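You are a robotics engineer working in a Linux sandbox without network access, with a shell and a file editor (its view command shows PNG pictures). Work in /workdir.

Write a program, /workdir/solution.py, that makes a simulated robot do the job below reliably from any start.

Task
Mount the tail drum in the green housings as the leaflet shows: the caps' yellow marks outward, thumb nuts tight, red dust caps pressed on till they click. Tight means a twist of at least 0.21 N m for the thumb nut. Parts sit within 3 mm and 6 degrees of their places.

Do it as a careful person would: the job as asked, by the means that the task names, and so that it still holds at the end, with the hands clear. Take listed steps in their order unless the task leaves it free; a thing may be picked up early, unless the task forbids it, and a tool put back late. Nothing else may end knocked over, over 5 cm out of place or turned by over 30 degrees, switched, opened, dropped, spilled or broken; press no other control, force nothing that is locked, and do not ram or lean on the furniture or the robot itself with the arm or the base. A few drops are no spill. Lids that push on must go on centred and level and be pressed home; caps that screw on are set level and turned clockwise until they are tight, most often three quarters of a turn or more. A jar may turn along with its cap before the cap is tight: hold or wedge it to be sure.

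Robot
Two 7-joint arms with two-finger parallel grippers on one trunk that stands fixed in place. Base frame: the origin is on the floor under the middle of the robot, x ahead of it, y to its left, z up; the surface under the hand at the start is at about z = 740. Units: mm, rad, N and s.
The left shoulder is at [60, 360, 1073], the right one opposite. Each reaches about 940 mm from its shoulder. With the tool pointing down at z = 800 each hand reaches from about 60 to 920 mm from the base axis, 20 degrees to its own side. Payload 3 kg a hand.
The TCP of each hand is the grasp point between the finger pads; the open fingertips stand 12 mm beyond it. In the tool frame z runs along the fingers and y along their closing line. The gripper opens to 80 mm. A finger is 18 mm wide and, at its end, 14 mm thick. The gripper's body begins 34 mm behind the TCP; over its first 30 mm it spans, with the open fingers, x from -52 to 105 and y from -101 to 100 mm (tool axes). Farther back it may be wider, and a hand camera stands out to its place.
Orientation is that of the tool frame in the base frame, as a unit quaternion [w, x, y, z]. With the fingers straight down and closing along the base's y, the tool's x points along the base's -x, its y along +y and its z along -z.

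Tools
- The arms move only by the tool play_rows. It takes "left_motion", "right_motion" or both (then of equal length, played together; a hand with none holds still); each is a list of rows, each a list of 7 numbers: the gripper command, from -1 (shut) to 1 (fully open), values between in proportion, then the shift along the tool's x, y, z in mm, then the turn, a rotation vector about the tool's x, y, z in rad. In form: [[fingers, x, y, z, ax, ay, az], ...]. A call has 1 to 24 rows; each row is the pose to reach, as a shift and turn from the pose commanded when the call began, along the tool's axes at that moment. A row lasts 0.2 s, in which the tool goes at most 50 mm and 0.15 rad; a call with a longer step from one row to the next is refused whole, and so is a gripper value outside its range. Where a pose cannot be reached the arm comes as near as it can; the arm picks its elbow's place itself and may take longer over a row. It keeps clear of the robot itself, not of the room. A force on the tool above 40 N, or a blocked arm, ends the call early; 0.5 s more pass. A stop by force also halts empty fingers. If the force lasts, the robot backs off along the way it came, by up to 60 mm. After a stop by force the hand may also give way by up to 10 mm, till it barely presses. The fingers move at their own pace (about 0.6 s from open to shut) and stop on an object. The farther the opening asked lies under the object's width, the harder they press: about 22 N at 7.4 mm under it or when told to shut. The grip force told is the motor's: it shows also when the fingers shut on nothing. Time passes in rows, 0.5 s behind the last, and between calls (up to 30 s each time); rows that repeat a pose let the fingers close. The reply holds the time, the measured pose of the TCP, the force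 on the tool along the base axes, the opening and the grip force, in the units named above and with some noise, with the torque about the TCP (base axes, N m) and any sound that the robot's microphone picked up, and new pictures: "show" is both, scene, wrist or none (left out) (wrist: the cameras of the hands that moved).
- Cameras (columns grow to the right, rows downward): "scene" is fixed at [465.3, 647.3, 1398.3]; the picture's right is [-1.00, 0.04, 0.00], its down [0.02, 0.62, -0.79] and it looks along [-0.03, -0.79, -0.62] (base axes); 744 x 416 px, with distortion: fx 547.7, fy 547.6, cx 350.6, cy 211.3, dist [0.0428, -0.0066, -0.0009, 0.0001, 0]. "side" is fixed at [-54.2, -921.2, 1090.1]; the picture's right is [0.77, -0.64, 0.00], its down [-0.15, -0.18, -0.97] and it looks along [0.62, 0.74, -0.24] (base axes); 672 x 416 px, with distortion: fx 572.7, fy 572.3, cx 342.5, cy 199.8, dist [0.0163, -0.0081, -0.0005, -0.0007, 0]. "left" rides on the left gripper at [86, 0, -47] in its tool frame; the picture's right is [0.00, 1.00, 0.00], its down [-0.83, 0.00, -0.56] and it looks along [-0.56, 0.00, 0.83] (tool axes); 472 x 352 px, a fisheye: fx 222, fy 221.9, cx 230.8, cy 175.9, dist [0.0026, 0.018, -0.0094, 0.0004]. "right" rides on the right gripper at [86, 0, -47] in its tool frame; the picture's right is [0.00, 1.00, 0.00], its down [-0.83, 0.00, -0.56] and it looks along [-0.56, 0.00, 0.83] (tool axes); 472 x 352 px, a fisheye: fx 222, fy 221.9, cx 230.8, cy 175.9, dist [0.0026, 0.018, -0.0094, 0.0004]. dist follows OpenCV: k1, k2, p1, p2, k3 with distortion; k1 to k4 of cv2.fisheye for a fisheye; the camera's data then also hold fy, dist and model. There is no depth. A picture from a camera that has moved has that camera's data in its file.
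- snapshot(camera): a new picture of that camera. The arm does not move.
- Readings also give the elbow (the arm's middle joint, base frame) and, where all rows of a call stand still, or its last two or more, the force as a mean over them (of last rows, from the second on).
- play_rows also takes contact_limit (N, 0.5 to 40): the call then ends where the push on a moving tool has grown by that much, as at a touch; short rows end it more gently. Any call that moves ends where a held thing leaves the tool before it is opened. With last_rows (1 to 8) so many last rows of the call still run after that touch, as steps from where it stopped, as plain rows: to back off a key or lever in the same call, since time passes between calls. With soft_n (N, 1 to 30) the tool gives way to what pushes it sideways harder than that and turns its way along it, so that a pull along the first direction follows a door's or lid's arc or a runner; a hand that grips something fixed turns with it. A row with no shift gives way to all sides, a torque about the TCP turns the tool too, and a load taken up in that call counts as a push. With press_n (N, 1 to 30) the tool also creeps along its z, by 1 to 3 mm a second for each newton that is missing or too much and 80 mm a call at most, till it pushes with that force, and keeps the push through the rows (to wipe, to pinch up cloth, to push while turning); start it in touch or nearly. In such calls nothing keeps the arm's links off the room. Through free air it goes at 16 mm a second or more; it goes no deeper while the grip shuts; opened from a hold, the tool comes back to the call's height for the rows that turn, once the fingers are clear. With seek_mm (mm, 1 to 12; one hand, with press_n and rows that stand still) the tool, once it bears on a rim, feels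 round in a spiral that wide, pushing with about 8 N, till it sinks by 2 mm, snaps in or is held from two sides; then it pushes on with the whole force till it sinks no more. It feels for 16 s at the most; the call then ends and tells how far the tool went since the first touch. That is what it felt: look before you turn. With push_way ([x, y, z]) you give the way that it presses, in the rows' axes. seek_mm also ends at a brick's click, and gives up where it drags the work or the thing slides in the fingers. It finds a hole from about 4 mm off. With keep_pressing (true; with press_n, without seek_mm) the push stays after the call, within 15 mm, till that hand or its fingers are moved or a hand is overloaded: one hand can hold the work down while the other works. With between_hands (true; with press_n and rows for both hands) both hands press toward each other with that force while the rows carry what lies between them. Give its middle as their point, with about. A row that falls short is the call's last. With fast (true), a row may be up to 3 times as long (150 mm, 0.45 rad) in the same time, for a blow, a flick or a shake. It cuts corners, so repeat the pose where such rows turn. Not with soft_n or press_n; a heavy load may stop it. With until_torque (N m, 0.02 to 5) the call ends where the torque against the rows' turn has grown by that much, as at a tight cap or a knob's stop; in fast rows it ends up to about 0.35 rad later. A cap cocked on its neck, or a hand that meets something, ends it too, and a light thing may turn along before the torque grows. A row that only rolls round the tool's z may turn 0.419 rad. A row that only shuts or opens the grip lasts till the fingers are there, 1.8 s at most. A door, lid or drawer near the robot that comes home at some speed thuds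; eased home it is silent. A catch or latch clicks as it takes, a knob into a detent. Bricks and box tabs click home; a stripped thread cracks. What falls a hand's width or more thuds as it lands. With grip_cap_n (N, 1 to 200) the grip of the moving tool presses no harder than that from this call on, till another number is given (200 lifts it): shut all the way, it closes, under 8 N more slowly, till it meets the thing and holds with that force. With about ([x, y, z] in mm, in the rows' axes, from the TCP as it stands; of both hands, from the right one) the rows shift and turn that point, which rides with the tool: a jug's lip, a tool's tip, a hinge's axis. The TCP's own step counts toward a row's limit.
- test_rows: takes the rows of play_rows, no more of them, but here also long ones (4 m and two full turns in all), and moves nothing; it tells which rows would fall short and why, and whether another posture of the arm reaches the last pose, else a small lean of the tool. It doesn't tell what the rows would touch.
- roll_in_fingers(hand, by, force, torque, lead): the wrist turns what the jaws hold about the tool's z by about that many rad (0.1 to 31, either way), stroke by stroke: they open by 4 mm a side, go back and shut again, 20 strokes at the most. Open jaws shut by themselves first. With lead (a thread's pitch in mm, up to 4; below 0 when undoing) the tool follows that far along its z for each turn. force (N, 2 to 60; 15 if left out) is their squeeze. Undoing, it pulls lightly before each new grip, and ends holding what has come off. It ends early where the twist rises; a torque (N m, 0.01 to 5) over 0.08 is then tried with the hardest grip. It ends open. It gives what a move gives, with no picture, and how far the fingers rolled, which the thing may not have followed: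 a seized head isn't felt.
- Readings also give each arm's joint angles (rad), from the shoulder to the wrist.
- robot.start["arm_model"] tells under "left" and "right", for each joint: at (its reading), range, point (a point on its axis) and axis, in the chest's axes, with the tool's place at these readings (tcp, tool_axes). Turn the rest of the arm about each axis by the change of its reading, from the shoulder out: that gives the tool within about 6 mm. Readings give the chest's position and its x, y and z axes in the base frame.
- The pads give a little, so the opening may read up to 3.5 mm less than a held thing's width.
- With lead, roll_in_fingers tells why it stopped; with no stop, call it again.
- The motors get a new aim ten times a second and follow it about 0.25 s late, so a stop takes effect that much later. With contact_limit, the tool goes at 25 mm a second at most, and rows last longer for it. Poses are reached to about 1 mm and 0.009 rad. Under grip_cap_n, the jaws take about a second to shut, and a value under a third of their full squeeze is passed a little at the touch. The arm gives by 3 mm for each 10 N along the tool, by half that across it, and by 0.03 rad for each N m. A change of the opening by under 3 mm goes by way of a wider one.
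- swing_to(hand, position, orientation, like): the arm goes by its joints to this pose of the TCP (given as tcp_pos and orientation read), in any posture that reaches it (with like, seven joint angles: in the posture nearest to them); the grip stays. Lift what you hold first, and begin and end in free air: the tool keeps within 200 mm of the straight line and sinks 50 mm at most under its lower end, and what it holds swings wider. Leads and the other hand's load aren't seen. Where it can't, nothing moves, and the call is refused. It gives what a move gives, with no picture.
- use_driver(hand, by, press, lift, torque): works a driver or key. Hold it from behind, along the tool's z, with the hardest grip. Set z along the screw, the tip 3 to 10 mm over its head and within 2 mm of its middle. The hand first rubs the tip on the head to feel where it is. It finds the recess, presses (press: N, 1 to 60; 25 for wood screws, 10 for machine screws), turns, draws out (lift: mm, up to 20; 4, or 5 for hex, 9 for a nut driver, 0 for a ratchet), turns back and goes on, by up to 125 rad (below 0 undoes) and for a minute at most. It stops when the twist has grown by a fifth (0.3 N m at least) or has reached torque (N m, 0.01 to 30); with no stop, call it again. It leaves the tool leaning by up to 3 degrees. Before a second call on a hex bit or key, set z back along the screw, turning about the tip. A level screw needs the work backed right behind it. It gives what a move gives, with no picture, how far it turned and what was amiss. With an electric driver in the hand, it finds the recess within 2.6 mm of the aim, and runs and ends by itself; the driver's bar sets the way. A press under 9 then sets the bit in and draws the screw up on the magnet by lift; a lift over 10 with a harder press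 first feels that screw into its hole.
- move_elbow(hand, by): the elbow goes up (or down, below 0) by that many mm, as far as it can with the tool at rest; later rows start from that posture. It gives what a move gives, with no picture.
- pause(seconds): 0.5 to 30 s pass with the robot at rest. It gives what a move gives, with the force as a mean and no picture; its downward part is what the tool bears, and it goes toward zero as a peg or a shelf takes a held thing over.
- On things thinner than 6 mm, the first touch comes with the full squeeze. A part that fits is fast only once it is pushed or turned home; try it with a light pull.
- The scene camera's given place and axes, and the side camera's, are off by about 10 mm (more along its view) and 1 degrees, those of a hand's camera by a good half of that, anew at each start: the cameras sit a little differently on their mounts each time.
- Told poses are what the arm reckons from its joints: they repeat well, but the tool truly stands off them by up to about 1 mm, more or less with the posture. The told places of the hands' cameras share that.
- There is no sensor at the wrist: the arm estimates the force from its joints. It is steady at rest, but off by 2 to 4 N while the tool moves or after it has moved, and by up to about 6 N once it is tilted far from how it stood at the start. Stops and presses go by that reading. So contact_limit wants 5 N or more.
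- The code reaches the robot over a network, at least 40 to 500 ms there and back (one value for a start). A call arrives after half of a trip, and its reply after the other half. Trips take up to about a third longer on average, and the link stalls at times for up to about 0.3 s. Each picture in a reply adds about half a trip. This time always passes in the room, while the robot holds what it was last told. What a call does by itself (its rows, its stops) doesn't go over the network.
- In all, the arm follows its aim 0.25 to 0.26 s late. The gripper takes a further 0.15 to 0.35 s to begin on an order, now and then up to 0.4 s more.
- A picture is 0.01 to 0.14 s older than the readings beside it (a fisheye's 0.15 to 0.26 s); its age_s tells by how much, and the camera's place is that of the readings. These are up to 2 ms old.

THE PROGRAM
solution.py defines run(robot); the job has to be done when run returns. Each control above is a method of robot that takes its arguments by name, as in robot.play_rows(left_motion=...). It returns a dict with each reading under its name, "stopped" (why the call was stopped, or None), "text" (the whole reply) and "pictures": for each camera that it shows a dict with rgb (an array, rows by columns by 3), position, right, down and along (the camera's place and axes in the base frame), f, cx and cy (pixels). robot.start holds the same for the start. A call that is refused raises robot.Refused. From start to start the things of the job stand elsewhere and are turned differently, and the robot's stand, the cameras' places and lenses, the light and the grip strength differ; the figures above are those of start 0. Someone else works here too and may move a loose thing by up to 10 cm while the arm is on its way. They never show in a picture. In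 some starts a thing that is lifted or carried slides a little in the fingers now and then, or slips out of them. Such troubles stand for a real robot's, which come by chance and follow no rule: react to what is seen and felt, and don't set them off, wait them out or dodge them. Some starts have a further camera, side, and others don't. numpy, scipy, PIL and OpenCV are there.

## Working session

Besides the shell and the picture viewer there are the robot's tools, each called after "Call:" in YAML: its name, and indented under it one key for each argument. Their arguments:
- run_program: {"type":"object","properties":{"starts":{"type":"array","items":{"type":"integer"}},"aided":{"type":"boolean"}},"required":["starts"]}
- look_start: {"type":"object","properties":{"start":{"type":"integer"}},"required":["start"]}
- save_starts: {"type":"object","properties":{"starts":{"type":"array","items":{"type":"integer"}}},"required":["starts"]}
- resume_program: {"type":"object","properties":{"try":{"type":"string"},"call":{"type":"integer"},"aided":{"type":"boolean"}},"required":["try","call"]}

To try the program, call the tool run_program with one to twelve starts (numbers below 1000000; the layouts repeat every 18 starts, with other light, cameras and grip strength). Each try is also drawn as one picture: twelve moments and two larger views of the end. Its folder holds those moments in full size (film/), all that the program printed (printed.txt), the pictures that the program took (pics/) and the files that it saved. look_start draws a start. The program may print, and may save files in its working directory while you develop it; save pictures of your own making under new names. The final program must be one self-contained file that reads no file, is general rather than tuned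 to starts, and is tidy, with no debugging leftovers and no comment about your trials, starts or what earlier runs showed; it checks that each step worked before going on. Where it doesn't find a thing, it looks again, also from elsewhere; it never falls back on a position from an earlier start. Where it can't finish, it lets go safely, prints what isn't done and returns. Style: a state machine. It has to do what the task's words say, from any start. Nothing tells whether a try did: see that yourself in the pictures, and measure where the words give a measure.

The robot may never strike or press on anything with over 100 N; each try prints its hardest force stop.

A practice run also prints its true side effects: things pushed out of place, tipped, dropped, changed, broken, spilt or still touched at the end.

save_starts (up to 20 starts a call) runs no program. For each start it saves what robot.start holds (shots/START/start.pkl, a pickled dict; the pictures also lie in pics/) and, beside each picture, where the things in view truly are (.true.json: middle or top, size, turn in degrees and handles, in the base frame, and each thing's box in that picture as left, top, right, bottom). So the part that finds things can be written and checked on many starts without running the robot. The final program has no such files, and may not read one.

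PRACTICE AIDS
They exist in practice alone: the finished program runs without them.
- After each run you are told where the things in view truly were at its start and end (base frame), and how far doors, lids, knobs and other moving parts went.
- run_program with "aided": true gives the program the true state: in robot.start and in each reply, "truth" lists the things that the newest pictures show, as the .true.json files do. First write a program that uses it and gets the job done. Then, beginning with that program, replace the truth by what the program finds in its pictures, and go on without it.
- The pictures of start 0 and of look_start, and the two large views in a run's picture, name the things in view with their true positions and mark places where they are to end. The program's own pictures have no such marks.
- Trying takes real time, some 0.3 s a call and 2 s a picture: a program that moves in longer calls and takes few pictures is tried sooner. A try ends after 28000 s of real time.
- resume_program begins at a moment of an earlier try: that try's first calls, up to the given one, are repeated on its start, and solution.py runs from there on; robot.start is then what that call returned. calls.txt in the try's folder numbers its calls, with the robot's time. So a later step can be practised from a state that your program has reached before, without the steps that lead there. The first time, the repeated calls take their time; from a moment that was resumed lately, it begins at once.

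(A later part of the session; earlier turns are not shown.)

```bash
cd /workdir; cat src/g_bench.py; cat cfg5.py
```

```text
# ---------------------------------------------------------------- what lies on the bench, and how to take it

TRAY_FLOOR = 4.0
CLUTTER_HEIGHT = 60.0       # what is assumed of things on the bench that belong to other jobs
IN_SIGHT = 85.0             # the least way along the drum from its middle to the camera that watches the shaft's tip
RINGS = ("spacer", "bearing")
# How far over a part's origin the TCP may be, the best first: across a lying part, by its faces, round an upright one.
ACROSS = {"drum": (2, 6), "shaft": (2, 6), "spacer": (1, 7), "bearing": (0, 5.5), "nut": (2,), "dust cap": (2,)}
BY_FACES = {"spacer": (4, 13), "bearing": (8, 19), "disc": (26,), "nut": (8, 13), "dust cap": (6,)}
UPRIGHT = {"drum": (20, 30), "spacer": (10,), "bearing": (0,), "disc": (0,), "cap": (28, 32), "nut": (8.5, 12),
           "dust cap": (6, 11)}
LEAN_BACK, LEAN_OVER = -22 * DEG, 40 * DEG      # how far a hand at the bench can lean toward its camera and away from it
# The cardboard trays look like the bench. Each runs from under its part toward the robot's left.
TRAYS = {
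    "shaft": Shape().box([-26, -95, 0], [26, 210, TRAY_FLOOR]).box([-24, -66, 0], [24, -50, 30])
    .box([-24, 50, 0], [24, 66, 30]).box([-26, 125, 0], [26, 195, 30]),
    "disc": Shape().box([-28, -12, 0], [28, 122, TRAY_FLOOR]).box([-20, -9, 0], [20, 9, 32])
    .box([-20, 36, 0], [20, 58, 30]).box([-15, 90, 0], [15, 112, 24]),
}


@lru_cache
def hand_points(opening):
    """Points on the fingers and on the underside of the hand."""
    cloud = np.vstack([hand_shape(opening).cloud, CAMERA_BODY.cloud])
    return cloud[cloud[:, 2] > -34.5][::2]


class Way(NamedTuple):
    """A way to hold a part: the tool's yaws and leans (pitch, roll, cost), the width, the TCP's heights over a point."""
    yaws: Sequence
    leans: Sequence
    width: float
    heights: Sequence
    point: Sequence = (0, 0, 0)


@dataclass
class Grasp:
    """The tool's pose for taking a part in one of its ways, and how awkward that is."""
    arm: Arm
    part: Part
    tool: Pose
    way: Way
    cost: float
    to_mount: bool

    @property
    def opening(self):
        return min(80.0, self.way.width + 2 * PLAY)


def ways_to_hold(part, to_mount):
    """The ways to take a part. One that has fallen is taken leaning, so that it can be set up by leaning the other way."""
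    kind, (radius, half) = part.kind, SIZES[part.kind]
    along, opposite, all_round = heading(part.pose.axis), np.array([0, np.pi]), np.arange(0, 360, 15) * DEG
    pitches = [(pitch * DEG, 0, 2 * abs(pitch) * DEG) for pitch in (0, -22, -12, 12, 22)]
    rolls = [(0, roll * DEG, 2 * abs(roll) * DEG) for roll in (-20, -10, 10, 20)]
    leans = pitches[:1] if to_mount else pitches
    if part.fallen and to_mount:
        return
    if part.round:
        yield Way(all_round, [(LEAN_BACK / 2, 0, 0), (0, 0, 1)] if part.fallen else leans, 2 * radius, UPRIGHT[kind])
    elif part.fallen:
        for yaw, pitch, end in ((along + np.pi, LEAN_BACK, 1), (along, LEAN_OVER, -1)):
            if kind == "cap":
                yield Way([yaw], [(pitch, 0, abs(pitch))], NIPPLE_WIDTH, (6,), (NIPPLE_TOP + 5.5) * EZ)
                yield Way(along + np.pi / 2 + opposite, [(0, 0, 5)], FLANGE, (6,), (34 * end, 0, FLANGE / 2))
            else:
                yield Way([yaw], [(pitch, 0, abs(pitch)), (0, 0, 4)], 2 * radius, ACROSS[kind])
                yield Way([yaw + np.pi / 2], [(0, 0, 5)], 2 * half, BY_FACES[kind])
    elif kind == "cap":
        yield Way(heading(part.pose.R[:, 0]) + opposite, leans, 2 * half, UPRIGHT[kind])
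    else:
        if kind in ACROSS:
            yield Way(along + opposite, leans + rolls, 2 * radius, ACROSS[kind])
        if kind == "disc" or (kind in BY_FACES and not to_mount):
            yield Way(along + np.pi / 2 + opposite, pitches, 2 * half, BY_FACES[kind])


def holds(part, to_mount):
    """Tool poses for a part, each with its way and a small cost; only some hold it as it has to be mounted."""
    floor = min(part.pose(part.shape.cloud)[:, 2].min(), BENCH + PLATE_TOP)
    for way in ways_to_hold(part, to_mount):
        for yaw, height, (pitch, roll, cost) in itertools.product(way.yaws, way.heights, way.leans):
            R = down(yaw, pitch, roll)
            tool = Pose(part.pose(way.point) - height * (R if part.kind == "disc" else down(yaw, 0, roll))[:, 2], R)
            dip = max(floor, BENCH) + 2.5 - tool(hand_points(way.width + 2 * PLAY))[:, 2].min()
            if dip <= 0 or not roll:
                lifted = max(dip - 8, 0) * (not part.fallen)
                yield tool.shifted(max(dip, 0) * EZ), way, cost + 0.15 * (height - way.heights[0]) + lifted


class Bench:
    """The base, the parts that are mounted on it, and the loose things round it."""

    def __init__(self, base):
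        self.base = base
        self.mounted = set()        # the seats that are filled
        self.loose, self.trays, self.views, self.leaflet, self.clutter = [], [], [], None, None
        self.first_views, self.first_parts = [], []
        self.failed = []            # arms and tool poses with which a part could not be taken

    def level_base(self):
        self.base = Pose([*self.base.p[:2], BENCH + AXIS_HEIGHT], turn(heading(self.base.R[:, 0]) * EZ))

    def lying(self, kind):
        return [part for part in self.loose if part.kind == kind]

    def on_seats(self, but=None):
        return [(SHAPES[seat.kind], self.base @ seat.pose) for seat in self.mounted if seat != but]

    def covered(self, points):
        """Which of these points are over the base plate or under the leaflet."""
        covered = over_plate(self.base, points, 2)
        if self.leaflet:
            behind = self.leaflet.inv(points * [1, 1, 0] + BENCH * EZ)
            covered |= (behind[..., 0] > -3) & (np.abs(behind[..., 1]) < 212)
        return covered

    def is_decoy(self, part):
        """Whether this likeness of a part was there at the first look without being one of the kit."""
        views = best_views(self.first_views, part.pose.p)
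        if not views or any(norm(part.pose.p - pose.p) < 40 for pose in self.first_parts):
            return False
        return appraise(part.kind, part.pose, views).merit > 0.55 * part.merit

    def candidates(self, kind, views, centre, half, count=1):
        """Likely parts in a rectangle of the bench, and on the base plate as well if too few are plain to see there."""
        found = [part for part in find_parts(kind, views, centre, half, self.covered) if part.merit > 0.12
                 and self.covered(part.pose(part.shape.core)).mean() < 0.3 and not self.is_decoy(part)]
        size = max(SIZES[kind])
        if sum(part.merit > 0.35 for part in found) < count and size < 25:
            fallen = find_parts(kind, views, self.base.p[:2], (160, 160),
                                lambda spot: not over_plate(self.base, spot, size), PLATE_TOP)
            found += [part for part in fallen if part.merit > 0.12 and self.room(part.pose(part.shape.core), self.loose).min() > -2]
        return found

    def take_stock(self, views, wanted):
        """Finds loose parts anew; wanted tells the kinds, and how many of each there should be.

        An earlier sighting counts half, for a part that these views happen to miss.
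        """
        self.views = (list(views) + self.views)[:8]
        others = [part for part in self.loose if part.kind not in wanted]
        earlier = [Part(part.kind, part.pose, min(part.merit, 0.6) / 2) for part in self.loose if part.kind in wanted]
        found = distinct(others + earlier + [part for kind in wanted if wanted[kind] > 0 for part in
                                             self.candidates(kind, views, self.base.p[:2] - [20, 0], (335, 500), wanted[kind])])
        found = [part for kind in wanted for part in [part for part in found if part.kind == kind][:wanted[kind]]]
        for part in found:
            self.note_tray(part)
        found = [self.settled(part, views) for part in found]
        for part in found:
            part.in_doubt = part.fallen or bool(self.loose) and all(norm(part.pose.p - old.pose.p) > 4 for old in self.loose)
        if not self.first_views and len(found) == sum(COUNTS.values()):
            self.first_views, self.first_parts = self.views, [part.pose for part in found]
        self.loose = others + found
        self.note_clutter()

    def settled(self, part, views):
        """The part as it fits best on the bench or, if it is close to one, on a tray's floor."""
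        foot, near = part.pose.p * [1, 1, 0] + BENCH * EZ, best_views(views, part.pose.p)
        if not near or part.kind in ("drum", *TRAYS) or all(tray.gap(place.inv(foot)) > 15 for tray, place in self.trays):
            return part
        ray = near[0].pose.p - part.pose.p
        raised = appraise(part.kind, part.pose.shifted(TRAY_FLOOR * ray / ray[2]), near)
        return raised if raised.merit > part.merit else part

    def remember(self, views):
        """Keeps the latest close views beside those of the survey."""
        self.views = self.views[:8] + (self.views[8:] + views)[-6:]

    def find_again(self, part, views):
        """The part as found within a hand's breadth of where it was, or None."""
        self.remember(views)
        others = [other for other in self.loose if other is not part]
        found = [self.settled(seen, views) for seen in self.candidates(part.kind, views, part.pose.p[:2], (150, 150))
                 if all(norm(seen.pose.p - other.pose.p) > 10 for other in others)]
        best = max(found + [appraise(part.kind, part.pose, views)], key=lambda seen: seen.merit)
        return best if best.merit > 0.2 else None

    def note_tray(self, part):
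        if part.kind in TRAYS and part.pose.p[2] > BENCH + 25 and not part.upright:
            leftward = heading(part.pose.axis * np.sign(part.pose.axis[1]))
            place = Pose([*part.pose.p[:2], BENCH], turn((leftward - np.pi / 2) * EZ))
            self.trays = [tray for tray in self.trays if norm(tray[1].p - place.p) > 30] + [(TRAYS[part.kind], place)]

    def note_clutter(self):
        """Maps what else stands on the bench: the places amid the wood behind which no picture shows any."""
        grid = floor_grid(self.base.p[:2], (330, 690))[::2, ::2] + 45 * EZ
        free = np.max([sample(view.bare_wood, view.project(grid)) for view in self.views], 0) > 0.5
        patches = ndimage.label(free)[0]
        top = ndimage.binary_closing(patches == np.bincount(patches[free], minlength=1).argmax(), np.ones((15, 15)))
        spots = grid[ndimage.binary_opening(top & ~free)]
        if self.leaflet:
            spots = spots[LEAFLET.gap(self.leaflet.inv(spots)) > 90]
        self.clutter = None
        self.clutter = cKDTree(spots[self.room(spots) > 42, :2])

    def room(self, points, but=()):
        """How far each point is from the nearest known thing, up to 60 mm."""
        gaps = np.full(len(points), 60.0)
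        if self.clutter is not None:
            beside = self.clutter.query(points[:, :2], distance_upper_bound=70)[0] - 8
            gaps = np.minimum(gaps, np.maximum(beside, points[:, 2] - BENCH - CLUTTER_HEIGHT))
        loose = [(part.shape, part.pose) for part in self.loose if part not in but]
        fixed = [(BASE, self.base)] + [(LEAFLET, self.leaflet)] * bool(self.leaflet)
        for shape, pose in fixed + self.on_seats() + self.trays + loose:
            local = pose.inv(points)
            near = ((local > shape.bounds[0] - 60) & (local < shape.bounds[1] + 60)).all(1)
            gaps[near] = np.minimum(gaps[near], shape.gap(local[near]))
        return gaps

    def misses(self, arm, tool):
        """A cost for the failed tries that had this hand about where this tool pose has it."""
        return sum(2.5 * (other.near(tool, 20, 8) + other.near(tool, 20, 35)) for who, other in self.failed if who is arm)

    def hemmed_in(self, grasp):
        """Whether the hand has no room at a part that has fallen, or that has been missed twice."""
        hand = hand_points(grasp.opening)
        room = min(self.room(grasp.tool(hand - back * EZ), [grasp.part]).min() for back in (0, HOVER / 2, HOVER))
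        missed = sum(norm(tool.p - grasp.part.pose.p) < 55 for _, tool in self.failed)
        return room < 3 if missed >= 2 else grasp.part.fallen and room < -3

    def way_out(self, part):
        """The level direction in which there is the most bare bench beside a part."""
        def bare(way):
            spots = part.pose.p * [1, 1, 0] + BENCH * EZ + np.outer([20, 40, 60], way)
            return self.room(spots + 8 * EZ, [part]).sum() + 40 * plan_view(self.views, spots, ["wood"]).sum()
        return max(FAN, key=bare)

    def awkwardness(self, arm, tool, opening, but=()):
        """Zero for a tool pose with room and reach to spare, above 5 where the hand would touch something."""
        strain = arm.strain(tool)
        return strain if np.isinf(strain) else strain + max(0, 6 - self.room(tool(hand_points(opening)), but).min())

    def grasps(self, parts, arms, to_mount=True, gone=()):
        """All the ways for these arms to take one of these parts, the best first, as if some things were gone."""
        grasps = [Grasp(arm, part, *hold, to_mount) for part in parts for arm in arms for hold in holds(part, to_mount)]
        for grasp in grasps:
            if grasp.part.kind == "drum" and to_mount:
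                grasp.tool @= Pose(max(0, IN_SIGHT - (grasp.arm.mount @ grasp.arm.camera_error).p[0]) * EX)
            grasp.cost += (self.awkwardness(grasp.arm, grasp.tool, grasp.opening, [grasp.part, *gone])
                           + self.misses(grasp.arm, grasp.tool) + 0.7 * arms.index(grasp.arm))
        return sorted((grasp for grasp in grasps if np.isfinite(grasp.cost)), key=lambda grasp: grasp.cost)

    def free_spots(self, radius, arms):
        """Places of bare bench for a thing of this radius that all these arms reach, the best for the last arm first."""
        spots = floor_grid(self.base.p[:2] - [50, 0], (210, 400))[::4, ::4].reshape(-1, 3)
        spots = spots[[all(250 < arm.stretch(Pose(spot + 20 * EZ, DOWN)) < 680 and arm.sign * spot[1] > -260 for arm in arms)
                       for spot in spots]]
        ring = np.array([level(angle) * (radius + out) for angle in np.arange(12) * 30 * DEG for out in (-10, 10, 25)])
        wood = plan_view(self.views, spots[:, None] + ring, ["wood"])[0].mean(1)
        score = (np.minimum(self.room(spots + 2 * EZ) - radius, 30) + 0.4 * self.room(spots + 70 * EZ)
                 + 60 * wood - 0.05 * np.abs(spots[:, 1] - self.base.p[1] - 240 * arms[-1].sign))
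        return spots[np.argsort(-score)]
CASES=[('bearing',-40,10),('bearing',25,-30),('spacer',0,0),('nut',45,35),('dust cap',-30,-40),('disc',0,10)]
def main(robot):
    k=0
    while True:
        try: os.close(os.open('/tmp/case_%d'%k,os.O_CREAT|os.O_EXCL)); break
        except FileExistsError: k+=1
    kind,x,y=CASES[k%len(CASES)]; print('CASE',kind,x,y)
    J=Job(robot); J.survey(); H=J.hands
    arm=H.fetch(kind,H.arms); B=H.bench
    tool=min((resting_tool(arm.held,B.base([x,y,0])*[1,1,0]+BENCH*EZ,yaw).shifted(6*EZ) for yaw in (np.pi/2,-np.pi/2)),key=arm.strain)
    H.make_way(arm,tool.p); tool=tool.shifted(max(0,BENCH+52-tool.p[2])*EZ); arm.travel(tool.shifted(60*EZ)); arm.feel(tool); arm.let_go(); arm.rise()
    for n in range(3):
        try:
            J.recover()
            H.pick(H.best_grasp(kind,[p for p in B.lying(kind) if over_plate(B.base,p.pose.p,25)],H.arms)) if 0 else None
            keep=lambda p:over_plate(B.base,p.pose.p,25) or p not in first
            first=[p for p in B.lying(kind) if not over_plate(B.base,p.pose.p,25)]
            arm=H.fetch(kind,H.arms,keep); print('GOT IT',arm.side,arm.held.pose.p,arm.held.pose.axis,arm.width)
            arm.check_hold(arm.travel(arm.home,look=True)); return
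        except Trouble as t:
            print('TROUBLE',t); J.troubles.append(0)
```

```bash
cd /workdir; cat dv2.py; cat t18.py; cat dev.py | head -80; ls runs/069_start100; grep -n "BASE" -A6 src/b_shapes.py src/c_parts.py | head -50
```

```text
from mont import mont
def R_of(q): return Rotation.from_quat([q[1],q[2],q[3],q[0]]).as_matrix()
def overlay(view,items,zoom=None,size=420,gam=0.8):
    """items: (shape,pose); zoom: (centre3d, half mm)"""
    im=(255*(view.rgb/255)**gam).astype(np.uint8)[:,:,::-1]
    if zoom is not None:
        c=view.project(zoom[0]); h=zoom[1]*222/norm(np.array(zoom[0])-view.pose.p); s=size/(2*h); o=c-h; W=H=size
    else: s=size/352; o=np.zeros(2); W,H=int(472*s),size
    im=cv2.warpAffine(im,np.array([[s,0,-o[0]*s],[0,s,-o[1]*s]]),(W,H),flags=cv2.INTER_CUBIC)
    for k,(sh,po) in enumerate(items):
        P,_=shown_edges(sh,po,view)
        for q in (view.project(P)-o)*s: cv2.circle(im,(int(q[0]*8),int(q[1]*8)),7,[(255,255,0),(255,0,255),(0,255,0),(0,0,255)][k%4],-1,cv2.LINE_AA,3)
    return im
def views0():
    sys.path.insert(0,'/workdir')
    V,_=pickle.load(open('/workdir/v/views0.pkl','rb')); out=[]
    for v in V:
        w=View(v.pic); w.pose=Pose(v.p,v.R); out.append(w)
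    return out
def shapefit(make,p0,guess,views,spread,axes=np.eye(3),step=0.2,rounds=4):
    """fit shape parameters together with the pose (dev)"""
    p=np.array(p0,float); pose=guess
    for r in range(rounds):
        pose=fit(make(*p),pose if r else guess,views,spread,axes).pose
        sh=make(*p); J=[];O=[];T=[]
        from scipy.spatial import cKDTree
        for v in views:
            P,Tn=shown_edges(sh,pose,v)
            if len(P)<8: continue
            n,o,s=seek_edges(v,P,Tn,2.5); px=v.project(P); cols=[]
            for k in range(len(p)):
                q=p.copy(); q[k]+=0.02; P2,_=shown_edges(make(*q),pose,v)
                d,i=cKDTree(P2).query(P); cols.append(np.where(d<0.1,((v.project(P2[i])-px)*n).sum(1)/0.02,0))
            pull=np.stack([((v.project(P+0.1*e)-px)*n).sum(1) for e in np.eye(3)],1)*10
            J.append(np.hstack([np.array(cols).T,pull@axes,np.cross(P-pose.p,pull)@axes*DEG])); O.append(o); T.append(np.tanh(s/.06)**2)
        J=np.vstack(J);O=np.concatenate(O);T=np.concatenate(T); x=np.zeros(J.shape[1])
        pr=np.diag(np.concatenate([np.full(len(p),.3),10/np.array(spread,float)**2]))
        for _ in range(5):
            w=T/(1+((O-J@x)/.8)**2)**2; x=np.linalg.solve(J.T*w@J+pr,J.T*w@O)
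        p+=x[:len(p)]
    f=fit(make(*p),pose,views,spread,axes)
    return p,f
def loadrun(d):
    d=d if '/' in d else glob.glob('/workdir/runs/'+d)[-1]
    L=pickle.load(open(d+'/log.pkl','rb')); V=[]
    for n,l in enumerate(L['views']):
        v=View.__new__(View); v.rgb=cv2.imdecode(l['jpg'],1).astype(np.float32); v.n=n; v.side=l['side']; v.call=l['call']; v.width=l['width']
        v.told,v.pose,v.tool=Pose(*l['told']),Pose(*l['pose']),Pose(*l['tool']); v.focal,v.centre,v.dist=l['focal'],l['centre'],l['dist']
        v.screens=[(hand_shape(l['width']),v.tool)]; V.append(v)
    return L,V
def shape_of(n): return BASE if n=='base' else SHAPES.get(n)
def show(d,idx,cols=3,size=460,zoom=None):
    L,V=loadrun(d); ims=[]
    for i in idx:
        i%=len(V)
        N=[n for n in L['notes'] if i in n[1] and shape_of(n[0])]
        last={}
        for n in N: last[n[0],tuple((n[3][0]/15).round())]=n
        items=[(shape_of(n[0]),Pose(*n[3])) for n in last.values()]
        im=overlay(V[i],items,(items[-1][1].p,zoom) if zoom and items else None,size)
        cv2.putText(im,f'{i} {V[i].side[0]} c{V[i].call} '+' '.join('%s %.2f'%(n[0],n[4]) for n in last.values()),(3,14),0,0.45,(0,255,255),1); ims.append(im)
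    mont(ims,'/workdir/v/a.png',cols)
KIND={'tail drum':'drum','drum shaft':'shaft','brass spacer':'spacer','ball bearing':'bearing','end disc':'disc','housing cap':'cap','thumb nut':'nut','dust cap':'dust cap'}
def truth_pose(t):
    k=KIND[t['name']]; c=np.array(t['centre'],float)
    if k=='cap': return Pose(c-[0,0,23],turn(EZ*(t['yaw']-90)*DEG))
    if k in('nut','dust cap') or (k=='bearing' and c[2]<756): return Pose(c)
    return Pose.along(c,level(t['yaw']*DEG))
def dataset(i,tags=('high',)):
    d=glob.glob(f'/workdir/runs/00[56]_start{i}')[0]; cal=pickle.load(open('/workdir/v/cal.pkl','rb')); V=[]
    for l in pickle.load(open(d+'/log.pkl','rb')):
        if l['tag'] in tags:
            h=l['cam']; v=View(l['pic']); x=cal[d[9:],h]; v.pose=v.told@Pose(x[:3],turn(x[3:]/100)); v.side=h
            v.tool=Pose(l['last'][h+'_tcp_pos'],R_of(l['last'][h+'_orientation'])); v.screens=[(hand_shape(80),v.tool)]; V.append(v)
    return V,[(KIND[t['name']],truth_pose(t)) for t in pickle.load(open('/workdir/v/truth.pkl','rb'))[i]]
exec(open('/workdir/cl.py').read().split("if __name__")[0])
def orange(part,views):
    near=best_views(views,part.pose.p); pts=part.pose(np.vstack([14*FAN+7*EZ,14*FAN-7*EZ]))
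    return max([float((sample(v.tints['orange'],v.project(pts))*sample(v.clear,v.project(pts))).mean()) for v in near]+[0])
runs=sorted(os.path.basename(d) for d in glob.glob('/workdir/runs/06[04]_start*'))+['068_start118']
for r in runs[int(sys.argv[1])::2]:
    V=[pic(r,n) for s in HANDS for n in [m for m in names(r,s)[9:24] if abs(raw(r,m).tool.p[2]-BENCH-260)<4][:4]]
    B=Bench(find_base(V).pose); B.leaflet=find_leaflet(V,B.base)
    T=[np.array(t['centre']) for t in truth(r,'ball bearing')]
    sets=[V]
    if r.endswith('118'): sets+=[[pic(r,'%d_right'%n,50) for n in g] for g in ((237,238,239,240),(254,255,256,257),(282,283,284,285))]; T.append(np.array([484,51,753]))
    for V in sets:
        for v in V: v.base=B.base; v.__dict__.pop('tints',None)
        F=B.candidates('bearing',V,B.base.p[:2]-[20,0],(335,500),9)
        ok=lambda p:min(norm(p.pose.p-t) for t in T)<8
        print(r[4:],'true',' '.join('%.2f/%.2f'%(p.merit,orange(p,V)) for p in F if ok(p)),'| false',' '.join('%.2f/%.2f%s'%(p.merit,orange(p,V),'P'*bool(over_plate(B.base,p.pose.p,20))) for p in F if not ok(p)),flush=True)
# ---- development prints and checkpoints
def wrap_(cls,name,after):
    old=getattr(cls,name)
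    def f(self,*a,**k):
        r=old(self,*a,**k); after(self,r,*a,**k); return r
    f.__name__=name; setattr(cls,name,f)
def T_(H): return H.link.reply['time_s']
wrap_(Site,'look_at',lambda s,r,*a,**k: print('   base v%d'%s.views[-1].n,s.bench.base.p,'%.2f'%(heading(s.bench.base.R[:,0])/DEG),'%.2f'%LOG['notes'][-1][4],len(s.views)))
wrap_(Site,'lower',lambda s,r,*a,**k: print('   lowered',s.arm.held.kind,'%.1f'%s.height()))
wrap_(Site,'find',lambda s,r,seat,*a,**k: print('   find v%d'%s.views[-1].n,seat,r,'%.2f'%LOG['notes'][-1][4]))
_lk=likeness; CC=[]
def likeness(a,b): r=_lk(a,b); CC.append(r); return r
wrap_(Stack,'near_end_shift',lambda s,r: print('   near v%d'%s.holder.look().n,r,'shaft %.1f'%s.shaft))
def ts(s,r,b): print('   tip v%d'%s.holder.look().n,r,'%.2f@%d'%(max(CC),np.argmax(CC)-6)); CC.clear()
wrap_(Stack,'tip_stayed',ts)
wrap_(Arm,'can_go',lambda s,r,g: r or print('UNREACHABLE',s.side,g[-1].p.round(),re.sub(r'.*hand would fall short: row[ 0-9,]*|\(1 is at the shoulder\)','',LOG['asked'])[:200]))
wrap_(Arm,'swing',lambda s,r,*a: print('   SWING',s.side,s.pose.p,s.reading('joint angles')))
wrap_(Link,'ask',lambda s,r,*a,**k: LOG.__setitem__('asked',r.get('text','')))
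wrap_(Stack,'note_miss',lambda s,r: print('MISS',s.feeder.held.kind,s.misses))
wrap_(Stack,'aim',lambda s,r,*a: print('   aim mismatch',s.mismatch))
wrap_(Stack,'thread',lambda s,r,*a: print('   rings',{k:round(float(v),1) for k,v in s.rings.items()}))
wrap_(Hands,'put_down',lambda s,r,*a: print('FERRY put down',s.bench.loose[-1].kind,s.bench.loose[-1].pose.p))
wrap_(Hands,'calibrate',lambda s,r,*a: print('calib',[a.camera_error.p for a in s.arms]))
_ts=Bench.take_stock
def take_stock(s,*a):
    LOG['on']=False; _ts(s,*a); LOG['on']=True
    print('stock',s.base.p,' '.join('%s(%d,%d,%d)%.2f'%(p.kind,*p.pose.p,p.merit) for p in s.loose))
Bench.take_stock=take_stock
_fa=Bench.find_again
def find_again(s,p,v):
    LOG['on']=False; r=_fa(s,p,v); LOG['on']=True; print('AGAIN',p.kind,p.pose.p,'->',r and (r.pose.p,r.pose.axis,round(r.merit,2))); return r
Bench.find_again=find_again
def truth_(H): return ' '.join('%s(%d,%d,%d|%d,%s)'%(t['name'].split()[-1],*t['centre'],t['yaw'],t.get('tilt')) for t in H.link.reply.get('truth',[]))
def job_run(self,state=State.SURVEY):
    while state is not State.END:
        print('STATE',state.name,'t%.0f'%T_(self.hands),'call',LOG['robot'].n,'j',[[round(x,1) for x in a.reading('joint angles')[:3]] for a in self.hands.arms])
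        if state is not State.SURVEY: checkpoint(state.name,(self.hands,self,state))
        try: state=self.states[state]() or self.due()
        except Trouble as trouble:
            print(f"TROUBLE While {state.value}: {trouble}.",'t%.0f'%T_(self.hands),'call',LOG['robot'].n,'views',len(LOG['views'])); print('   truth',truth_(self.hands))
            state=self.after_trouble(state)
Job.run=job_run
_fe=Arm.feel
def feel(s,goal,force=TOUCH,look=False,slack=3.0):
    v=_fe(s,goal,force,look,slack)
    if slack==5: print('   pushed short %.1f'%(norm(goal.p-s.pose.p)-2))
    return v
Arm.feel=feel
RESUME=None
def main(robot):
    if RESUME:
        H,J,state=restore(RESUME); J.run(state)
    else: Job(robot).run()

Bench.first_views=Bench.first_parts=[]
wrap_(Hands,'hand_over',lambda s,r,g: print('PASSED',s.other(g).side,s.other(g).held.kind,s.other(g).held.pose.p,s.other(g).held.pose.axis,s.other(g).width))
wrap_(Hands,'draw_out',lambda s,r,a,p: print('DRAWN',a.side,p.kind,p.pose.p,a.pose.p))
Job.unchecked=None
calls.txt
film
film.png
log.pkl
pics
printed.txt
solution.py
src/c_parts.py:62:BASE = base_shape()
src/c_parts.py-63-LEAFLET = Shape().box([0, -212, 0], [120, 212, 300]).line([0, -212, 300], [0, -212, 0], [0, 212, 0], [0, 212, 300])
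src/c_parts.py-64-LEAFLET_LEAN = 28 * DEG
src/c_parts.py-65-SIZES = {"drum": (28, 38.2), "shaft": (8, 78), "spacer": (13, 12.5), "bearing": (20, 7), "disc": (23, 4),
src/c_parts.py-66-         "cap": (58, 16), "nut": (14, 7.5), "dust cap": (7, 8)}     # radius and half length
src/c_parts.py-67-SHAPES = {
src/c_parts.py-68-    "drum": Shape().cylinder(28, -38.2, 38.2, 2).ring(22.3, -38.2, 38.2).ring(8, -38.2, 38.2),
```

```bash
cd /workdir; cat src/e_find.py; sed -n 95,225p src/a_vision.py
```

```text
# ---------------------------------------------------------------- finding things

COUNTS = {"drum": 1, "shaft": 1, "spacer": 2, "bearing": 2, "disc": 2, "cap": 2, "nut": 4, "dust cap": 2}
TINTS = {"drum": "black", "shaft": "grey", "spacer": "brass", "bearing": "steel", "disc": "blue",
         "cap": "green", "nut": "brass", "dust cap": "red"}
# How a part can rest, as laid out or after a fall: the height of its origin, and its tilt from upright in degrees.
RESTS = {
    "drum": ((28, 90), (46.5, 90), (38.2, 0)),
    "shaft": ((28, 90), (8, 90)),
    "spacer": ((13, 90), (12.5, 0)),
    "bearing": ((20, 90), (7, 0)),
    "disc": ((40, 90), (22.7, 90), (4, 0), (27, 0)),
    "cap": ((0, 0), (16, 90)),
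    "nut": ((7.5, 0), (11, 41), (14, 90), (7.5, 180)),
    "dust cap": ((8, 0), (7, 90)),
}
STANDING = ("cap", "nut", "dust cap")
YAW_TRIES = {"spacer": 5, "bearing": 5, "nut": 10, "dust cap": 10}   # for parts whose outline hardly shows their yaw
CELL = 3.0
FAN = np.array([level(angle) for angle in np.arange(20) * np.pi / 10])


@dataclass(eq=False)
class Part:
    """A part of the kit where it was last seen; it is in doubt if it may have come to rest in another way."""
    kind: str
    pose: Pose
    merit: float = 1.0
    in_doubt: bool = False
    good_sight: float = 0.3     # the merit with which one close view is enough

    @property
    def shape(self):
        return SHAPES[self.kind]

    @property
    def tilt(self):
        return np.arccos(np.clip(self.pose.axis[2], -1, 1)) / DEG

    @property
    def upright(self):
        """Whether the part's axis is upright, either way up."""
        return abs(self.tilt - 90) > 60

    @property
    def round(self):
        """Whether the part is the same from all sides."""
        return self.upright and self.kind != "cap"

    @property
    def fallen(self):
        """Whether the part lies so that a hand from above cannot take it as it has to be mounted."""
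        return self.upright if self.kind in ("drum", "disc") else self.kind in STANDING and self.tilt > 30


def resting(spot, height, tilt, yaw):
    return Pose([spot[0], spot[1], BENCH + height], turn(yaw * EZ) @ turn(tilt * DEG * EX))


def floor_grid(centre, half):
    xs, ys = (c + np.arange(-h, h + 1, CELL) for c, h in zip(centre, half))
    return np.stack([*np.meshgrid(xs, ys, indexing="ij"), np.full((len(xs), len(ys)), BENCH)], -1)


def plan_view(views, points, tints):
    """The tints at the points as the views agree on them, the nearer views counting more."""
    total, weights = np.zeros((*points.shape[:-1], len(tints))), np.full(points.shape[:-1], 1e-3)
    for view in views:
        pixels = view.project(points)
        weight = sample(view.clear, pixels) * (250 / np.linalg.norm(points - view.pose.p, axis=-1).clip(200)) ** 4
        total += weight[..., None] * np.stack([sample(view.tints[tint], pixels) for tint in tints], -1)
        weights += weight
    return np.moveaxis(total / weights[..., None], -1, 0).astype(np.float32)


def best_views(views, point, count=4):
    """The nearest views that show this place."""
    around = point + np.array([[0, 0, 0], [12, 0, 0], [-12, 0, 0], [0, 12, 0], [0, -12, 0]])
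    showing = [view for view in views if sample(view.clear, view.project(around)).mean() > 0.7]
    showing.sort(key=lambda view: norm(view.pose.p - point))
    return [view for view in showing[:count] if norm(view.pose.p - point) < 1.6 * norm(showing[0].pose.p - point)]


def outline(pixels, margin):
    """Evenly spread points on the convex outline of each set of pixels, moved out by the margin."""
    corners = np.take_along_axis(pixels, (pixels @ FAN[:, :2].T).argmax(1)[..., None], 1) + margin * FAN[:, :2]
    corners = np.concatenate([corners, corners[:, :1]], 1)
    run = np.linalg.norm(np.diff(corners, axis=1, prepend=corners[:, :1]), axis=-1).cumsum(1)
    lanes = 2 * np.arange(len(pixels))[:, None]
    known, wanted = (run / run[:, -1:] + lanes).ravel(), np.arange(0.5, 40) / 40 + lanes
    return np.stack([np.interp(wanted, known, corners[..., k].ravel()) for k in (0, 1)], -1)


def colour_match(kind, poses, views):
    """For each pose: how much more of the part's colour lies in its outline than round it, and whether ground is round it."""
    points = np.array([pose(SHAPES[kind].core) for pose in poses])
    sums = np.zeros((5, len(poses)))
    for view in views:
        pixels = view.project(points)
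        around = outline(pixels, 1.5 + 3 * view.focal[0] / norm(view.pose.p - poses[0].p))
        inner, outer = sample(view.clear, pixels), sample(view.clear, around)
        own = view.tints[TINTS[kind]]
        sums += [(sample(own, pixels) * inner).sum(1), inner.sum(1), (sample(own, around) * outer).sum(1),
                 (sample(view.tints["ground"], around) * outer).sum(1), outer.sum(1)]
    return sums[0] / (sums[1] + 3) - sums[2] / (sums[4] + 1), ramp(sums[3] / (sums[4] + 1), 0, 0.3)


def has_yaw(kind, rest):
    return kind == "cap" or rest[1] % 180 > 0


def footprint_peaks(kind, rest, grid, views):
    """Places and yaws at which the part's footprint matches its colour in the plan view, the best first."""
    own = plan_view(views, grid + EZ * (rest[0] or FLANGE), [TINTS[kind]])[0]
    shape = SHAPES[kind]
    reach = CELL * (np.abs(shape.core).max() // CELL + 6)
    window = floor_grid((0, 0), (reach, reach)) + EZ * (rest[0] or FLANGE - 3)
    yaws, scores = np.arange(0, 360 if kind == "cap" else 180, 7.5) * DEG if has_yaw(kind, rest) else [0.0], []
    for yaw in yaws:
        gap = shape.gap(resting((0, 0), *rest, yaw).inv(window))
        inner, outer = ramp(gap, 1.5, -1.5), ramp(gap, 2, 5) * ramp(gap, 14, 11)
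        scores.append(cv2.filter2D(own, -1, (inner / inner.sum() - outer / outer.sum()).astype(np.float32)))
    score, turned = np.max(scores, 0), np.argmax(scores, 0)
    peaks = map(tuple, np.argwhere((score == ndimage.maximum_filter(score, 9)) & (score > 0.12)))
    return [(grid[peak], yaws[turned[peak]]) for peak in sorted(peaks, key=lambda peak: -score[peak])]


def slide_onto(kind, rest, spot, yaw, views):
    """The resting pose near this spot and yaw whose outline best holds the part's colour."""
    yaws = (0, -1, 1) if has_yaw(kind, rest) else (0,)
    moves = np.array(list(itertools.product((0, -1, 1), (0, -1, 1), yaws))) * [3, 3, 8 * DEG]
    state = np.array([spot[0], spot[1], yaw])
    for share in (1, 0.7, 0.5, 0.3):
        trials = state + moves * share
        poses = [resting(trial, *rest, trial[2]) for trial in trials]
        contrast, on_ground = colour_match(kind, poses, views)
        best = contrast.argmax()
        state = trials[best]
    return poses[best], contrast[best] * on_ground[best]


def marks_outward(pose, views):
    """The cap's pose, turned end for end if its yellow marks are on the other side."""
    strip = np.array([[x, 13.7, FLANGE] for x in (-54, -46, -38, -30, 30, 38, 46, 54)])
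    options = [pose, Pose(pose.p, pose.R @ turn(np.pi * EZ))]
    return max(options, key=lambda option: plan_view(views, option(strip), ["brass"]).mean())


def fit_resting(kind, guess, views, off=3.0):
    """Fits a part that rests at a known height."""
    if kind == "cap" and Part(kind, guess).upright:
        guess = marks_outward(guess, views)
    swing = 0.01 if Part(kind, guess).round else 2.5 * off
    reaches = [reach for reach in (9, 7, 5, 4, 3, 2, 1.5, 1.5) if reach < 2 * off]
    return fit(SHAPES[kind], guess, views, [off, off, 0.4, 0.3, 0.3, swing], reaches=reaches)


def appraise(kind, guess, views, off=3.0):
    """The part as fitted near the guess, with a merit from its colour and its edges."""
    result = fit_resting(kind, guess, views, off)
    contrast, on_ground = colour_match(kind, [result.pose], views)
    return Part(kind, result.pose, float(np.sqrt(max(contrast[0], 0) * on_ground[0]) * result.support))


def polished(part, views):
    """The best of some fits round this one, for the long parts on which a gleam or a rim can mislead a fit."""
    if part.kind not in ("drum", "shaft", "cap") or part.round or part.merit < 0.2:
        return part
    along = part.pose.R[:, 0] if part.kind == "cap" else part.pose.axis
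    steps = [[*(slide * along), 0, 0, 0] for slide in np.arange(5, 0.6 * max(SIZES[part.kind]), 7)]
    steps += [[*(2.5 * np.cross(along, EZ)), 0, 0, 0], [0, 0, 0, 0, 0, 3 * DEG]]
    others = [appraise(part.kind, part.pose.nudged(sign * np.array(step)), views) for step in steps for sign in (-1, 1)]
    return max([part] + others, key=lambda seen: seen.merit)


def seal_in_sight(pose, views):
    """How much of a bearing's orange seals the best of these views shows."""
    seals = pose(np.vstack([14 * FAN + end * SIZES["bearing"][1] * EZ for end in (-1, 1)]))
    return max(float(sample(view.tints["orange"] * view.clear, view.project(seals)).mean()) for view in views)


def find_parts(kind, views, centre, half, ignore, floor=0.0):
    """Parts of one kind in a rectangle of the bench, or of a floor this far over it, the likeliest first."""
    grid, found = floor_grid(centre, half), []
    for rest in [(floor + height, tilt) for height, tilt in RESTS[kind]]:
        trials = []
        for spot, yaw in [peak for peak in footprint_peaks(kind, rest, grid, views) if not ignore(peak[0])][:24]:
            near = best_views(views, spot + EZ * rest[0])
            if near:
                trials.append((*slide_onto(kind, rest, spot, yaw, near), spot, yaw, near))
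        for pose, colour, spot, yaw, near in sorted(trials, key=lambda trial: -trial[1])[:2 * COUNTS[kind] + 4]:
            if colour > 0.1:
                others = range(1, YAW_TRIES.get(kind, 1) * has_yaw(kind, rest))
                guesses = [pose, resting(spot, *rest, yaw)]
                guesses += [slide_onto(kind, rest, pose.p, yaw + k * 36 * DEG, near)[0] for k in others]
                best = max((appraise(kind, guess, near) for guess in guesses), key=lambda seen: seen.merit)
                if kind == "bearing":
                    best.merit *= 1 + seal_in_sight(best.pose, near) / 2
                found.append(polished(best, near))
    return distinct(found)


def distinct(parts):
    """The parts without the poorer of any two that would fill the same room."""
    kept = []
    for part in sorted(parts, key=lambda part: -part.merit):
        points = part.pose(part.shape.core)
        if not any(np.mean(other.shape.gap(other.pose.inv(points)) < 3) > 0.2 for other in kept):
            kept.append(part)
    return kept


def best_pattern(views, grid, yaws, pattern):
    """The score and pose at which a pattern best matches the plan view; pattern(x, y) gives tints with their areas."""
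    window, best = floor_grid((0, 0), (261, 261)), (0, None)
    plans = plan_view(views, grid, [tint for tint, _ in pattern(0, 0)])
    for yaw in yaws:
        x, y, _ = np.moveaxis(window @ turn(yaw * EZ), -1, 0)
        score = np.prod([cv2.filter2D(plan, -1, area.astype(np.float32) / area.sum())
                         for plan, (_, area) in zip(plans, pattern(x, np.abs(y)))], 0)
        if score.max() > best[0]:
            best = score.max(), Pose(grid.reshape(-1, 3)[score.argmax()], turn(yaw * EZ))
    return best


def find_base(views):
    """The base plate with its two housings, its y toward the robot's left."""
    def plate(x, y):
        return [("green", (abs(x) < 58) & (abs(y - HOUSING_Y) < 16)), ("grey", (abs(x) < 45) & (y < 35))]
    grid = floor_grid((550, 0), (400, 500)) + EZ * (AXIS_HEIGHT - 8)
    score, place = best_pattern(views, grid, np.arange(-88, 90, 4) * DEG, plate)
    if score < 0.3:
        return None
    near = best_views(views, place.p, 6)
    return fit(BASE, place.shifted(8 * EZ), near, [6, 6, 0.5, 0.2, 0.2, 4], reaches=(8, 6, 4, 3, 2, 1.5))


def find_leaflet(views, base):
    """The pose of the leaflet that stands behind the base, or None."""
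    def foot(x, y):
        return [("grey", (abs(x - 18) < 15) & (y < 205)), ("wood", (abs(x + 18) < 15) & (y < 205)),
                ("wood", (abs(x - 12) < 12) & (abs(y - 238) < 14))]
    score, place = best_pattern(views, floor_grid(base.p[:2] + [200, 0], (160, 400)), np.arange(-30, 31, 2) * DEG, foot)
    if score < 0.15:
        return None
    return fit(LEAFLET, place @ Pose(R=turn(LEAFLET_LEAN * EY)), views, [8, 12, 0.3, 0.1, 0.5, 2], place.R,
               reaches=(8, 6, 4, 3, 2)).pose
    def along(p, axis):
        """The pose with its z along the axis and its x level."""
        z = unit(axis)
        x = unit(np.cross(EZ, z)) if abs(z[2]) < 0.99 else unit(np.cross(EY, z))
        return Pose(p, np.column_stack([x, np.cross(z, x), z]))


# ---------------------------------------------------------------- pictures

class View:
    """A fisheye picture of a hand camera, with the poses of the camera and of its tool."""

    def __init__(self, picture):
        self.rgb = np.asarray(picture["rgb"], np.float32)
        u, _, vt = np.linalg.svd(np.array([picture[k] for k in ("right", "down", "along")]).T)
        self.told = self.pose = Pose(picture["position"], u @ vt)
        self.focal = np.array([picture["f"], picture["fy"]])
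        self.centre = np.array([picture["cx"], picture["cy"]])
        self.dist = np.array(picture["dist"], float)
        self.tool, self.base = None, None
        self.screens = []

    @cached_property
    def opponent(self):
        """Brightness and two colour differences, in which edges are sought."""
        mix = np.array([[0.3, 0.5, 0.2], [1.5, -1.5, 0], [0.6, 0.6, -1.2]], np.float32)
        return cv2.GaussianBlur(self.rgb, (0, 0), 0.6) @ mix.T

    @cached_property
    def tints(self):
        """How well each pixel matches each material, judged against the bench's own colour."""
        log = np.log(cv2.GaussianBlur(self.rgb, (0, 0), 0.7) + 6)
        tone = np.stack([log[..., 0] - log[..., 1], log[..., 1] - log[..., 2], log[..., 1]], -1)
        wood = np.array([0.24, 0.39, 4.84], np.float32)
        for width in (0.14, 0.08):
            near = (np.abs(tone - wood) < [width, 1.4 * width, 1]).all(-1)
            if near.mean() > 0.03:
                wood = np.median(tone[near], 0)
        red, yellow, light = np.moveaxis(tone - wood, -1, 0)
        grey = ramp(np.hypot(red + 0.2, yellow + 0.33), 0.24, 0.13)
        glare = ramp(self.rgb[..., :2].min(-1), 225, 245)
        orange = ramp(red, 0.1, 0.2) * ramp(red - yellow, 0.55, 0.35) * ramp(yellow - 1.3 * red, 0.1, 0)
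        wooden, plate = ramp(np.hypot(red, 0.7 * (yellow - 0.02)), 0.17, 0.09), self.map_of(self.meets_plate)
        return {
            "wood": wooden,
            "ground": np.maximum(wooden, plate),
            "brass": np.maximum(ramp(yellow - 1.3 * red, 0.1, 0.24) * ramp(red, -0.3, -0.2), 0.8 * glare),
            "grey": grey,
            "black": grey * ramp(light, -0.15, -0.45),
            "steel": np.maximum(grey * (1 - plate), orange),
            "orange": orange,
            "green": ramp(red, -0.27, -0.38) * ramp(yellow, -0.55, -0.42),
            "blue": ramp(yellow, -0.45, -0.62) * ramp(red, -0.18, -0.3),
            "red": ramp(red, 0.25, 0.45) * ramp(red - yellow, 0.3, 0.5),
        }

    def shows(self, points):
        """Which points are in the picture and not behind the hand."""
        flat = points.reshape(-1, 3)
        shown = self.inside(self.project(flat))
        for shape, place in self.screens:
            shown[shown] = ~shape.blocks(place.inv(self.pose.p), place.inv(flat[shown]), shrink=-0.8)
        return shown.reshape(points.shape[:-1])

    def map_of(self, test):
        """A map that is 1 where the pixel's ray passes the test."""
        rows, columns = self.rgb.shape[:2]
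        pixels = np.stack(np.meshgrid(np.arange(0.5, columns, 2), np.arange(0.5, rows, 2)), -1)
        return cv2.resize(test(self.rays(pixels)).astype(np.float32), (columns, rows))

    def meets_plate(self, rays):
        return over_plate(self.base, on_plane(self.pose, rays, BENCH + PLATE_TOP))

    @cached_property
    def clear(self):
        """A map that is 1 where the picture shows the room and not the hand."""
        return self.map_of(lambda rays: self.shows(self.pose(rays * 200)))

    @cached_property
    def bare_wood(self):
        return self.tints["wood"] * self.clear

    def _stretch(self, angle):
        a, k = angle * angle, self.dist
        return 1 + a * (k[0] + a * (k[1] + a * (k[2] + a * k[3])))

    def project(self, points):
        q = (np.asarray(points, float) - self.pose.p) @ self.pose.R
        radius = np.hypot(q[..., 0], q[..., 1]) + 1e-9
        angle = np.minimum(np.arctan2(radius, q[..., 2]), 1.45)
        return q[..., :2] * (angle * self._stretch(angle) / radius)[..., None] * self.focal + self.centre

    def rays(self, pixels):
        """Unit rays in the camera's own axes."""
        m = (np.asarray(pixels, float) - self.centre) / self.focal
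        radius = np.linalg.norm(m, axis=-1) + 1e-12
        angle = radius
        for _ in range(5):
            angle = radius / self._stretch(angle)
        return np.concatenate([m * (np.sin(angle) / radius)[..., None], np.cos(angle)[..., None]], -1)

    def inside(self, pixels, margin=3):
        rows, columns = self.rgb.shape[:2]
        u, v = pixels[..., 0], pixels[..., 1]
        return ((u > margin) & (u < columns - 1 - margin) & (v > margin) & (v < rows - 1 - margin)
                & (np.hypot(u - self.centre[0], v - self.centre[1]) < 1.03 * self.focal[0] - margin))


def sample(image, pixels, how=cv2.INTER_LINEAR):
    """The image's values at pixel positions of any shape."""
    shape = pixels.shape[:-1]
    flat = pixels.reshape(-1, 2).astype(np.float32)
    width = 256
    padded = np.zeros((-(-max(len(flat), 1) // width) * width, 2), np.float32)
    padded[:len(flat)] = flat
    values = cv2.remap(image, padded.reshape(-1, width, 2), None, how, borderMode=cv2.BORDER_REPLICATE)
    return values.reshape(-1, *image.shape[2:])[:len(flat)].reshape(*shape, *image.shape[2:])


def over_plate(base, points, margin=0.0):
    """Which points are over the plate of a base in this pose; none are while the base is unknown."""
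    if base is None:
        return np.zeros(points.shape[:-1], bool)
    return (np.abs(base.inv(points)[..., :2]) < np.add(PLATE_HALF, margin)).all(-1)


def on_plane(camera, rays, height):
    """Where rays (in the camera's axes) meet the level plane at this height."""
    way = rays @ camera.R.T
    return camera.p + way * ((height - camera.p[2]) / np.minimum(way[..., 2], -1e-3))[..., None]
```

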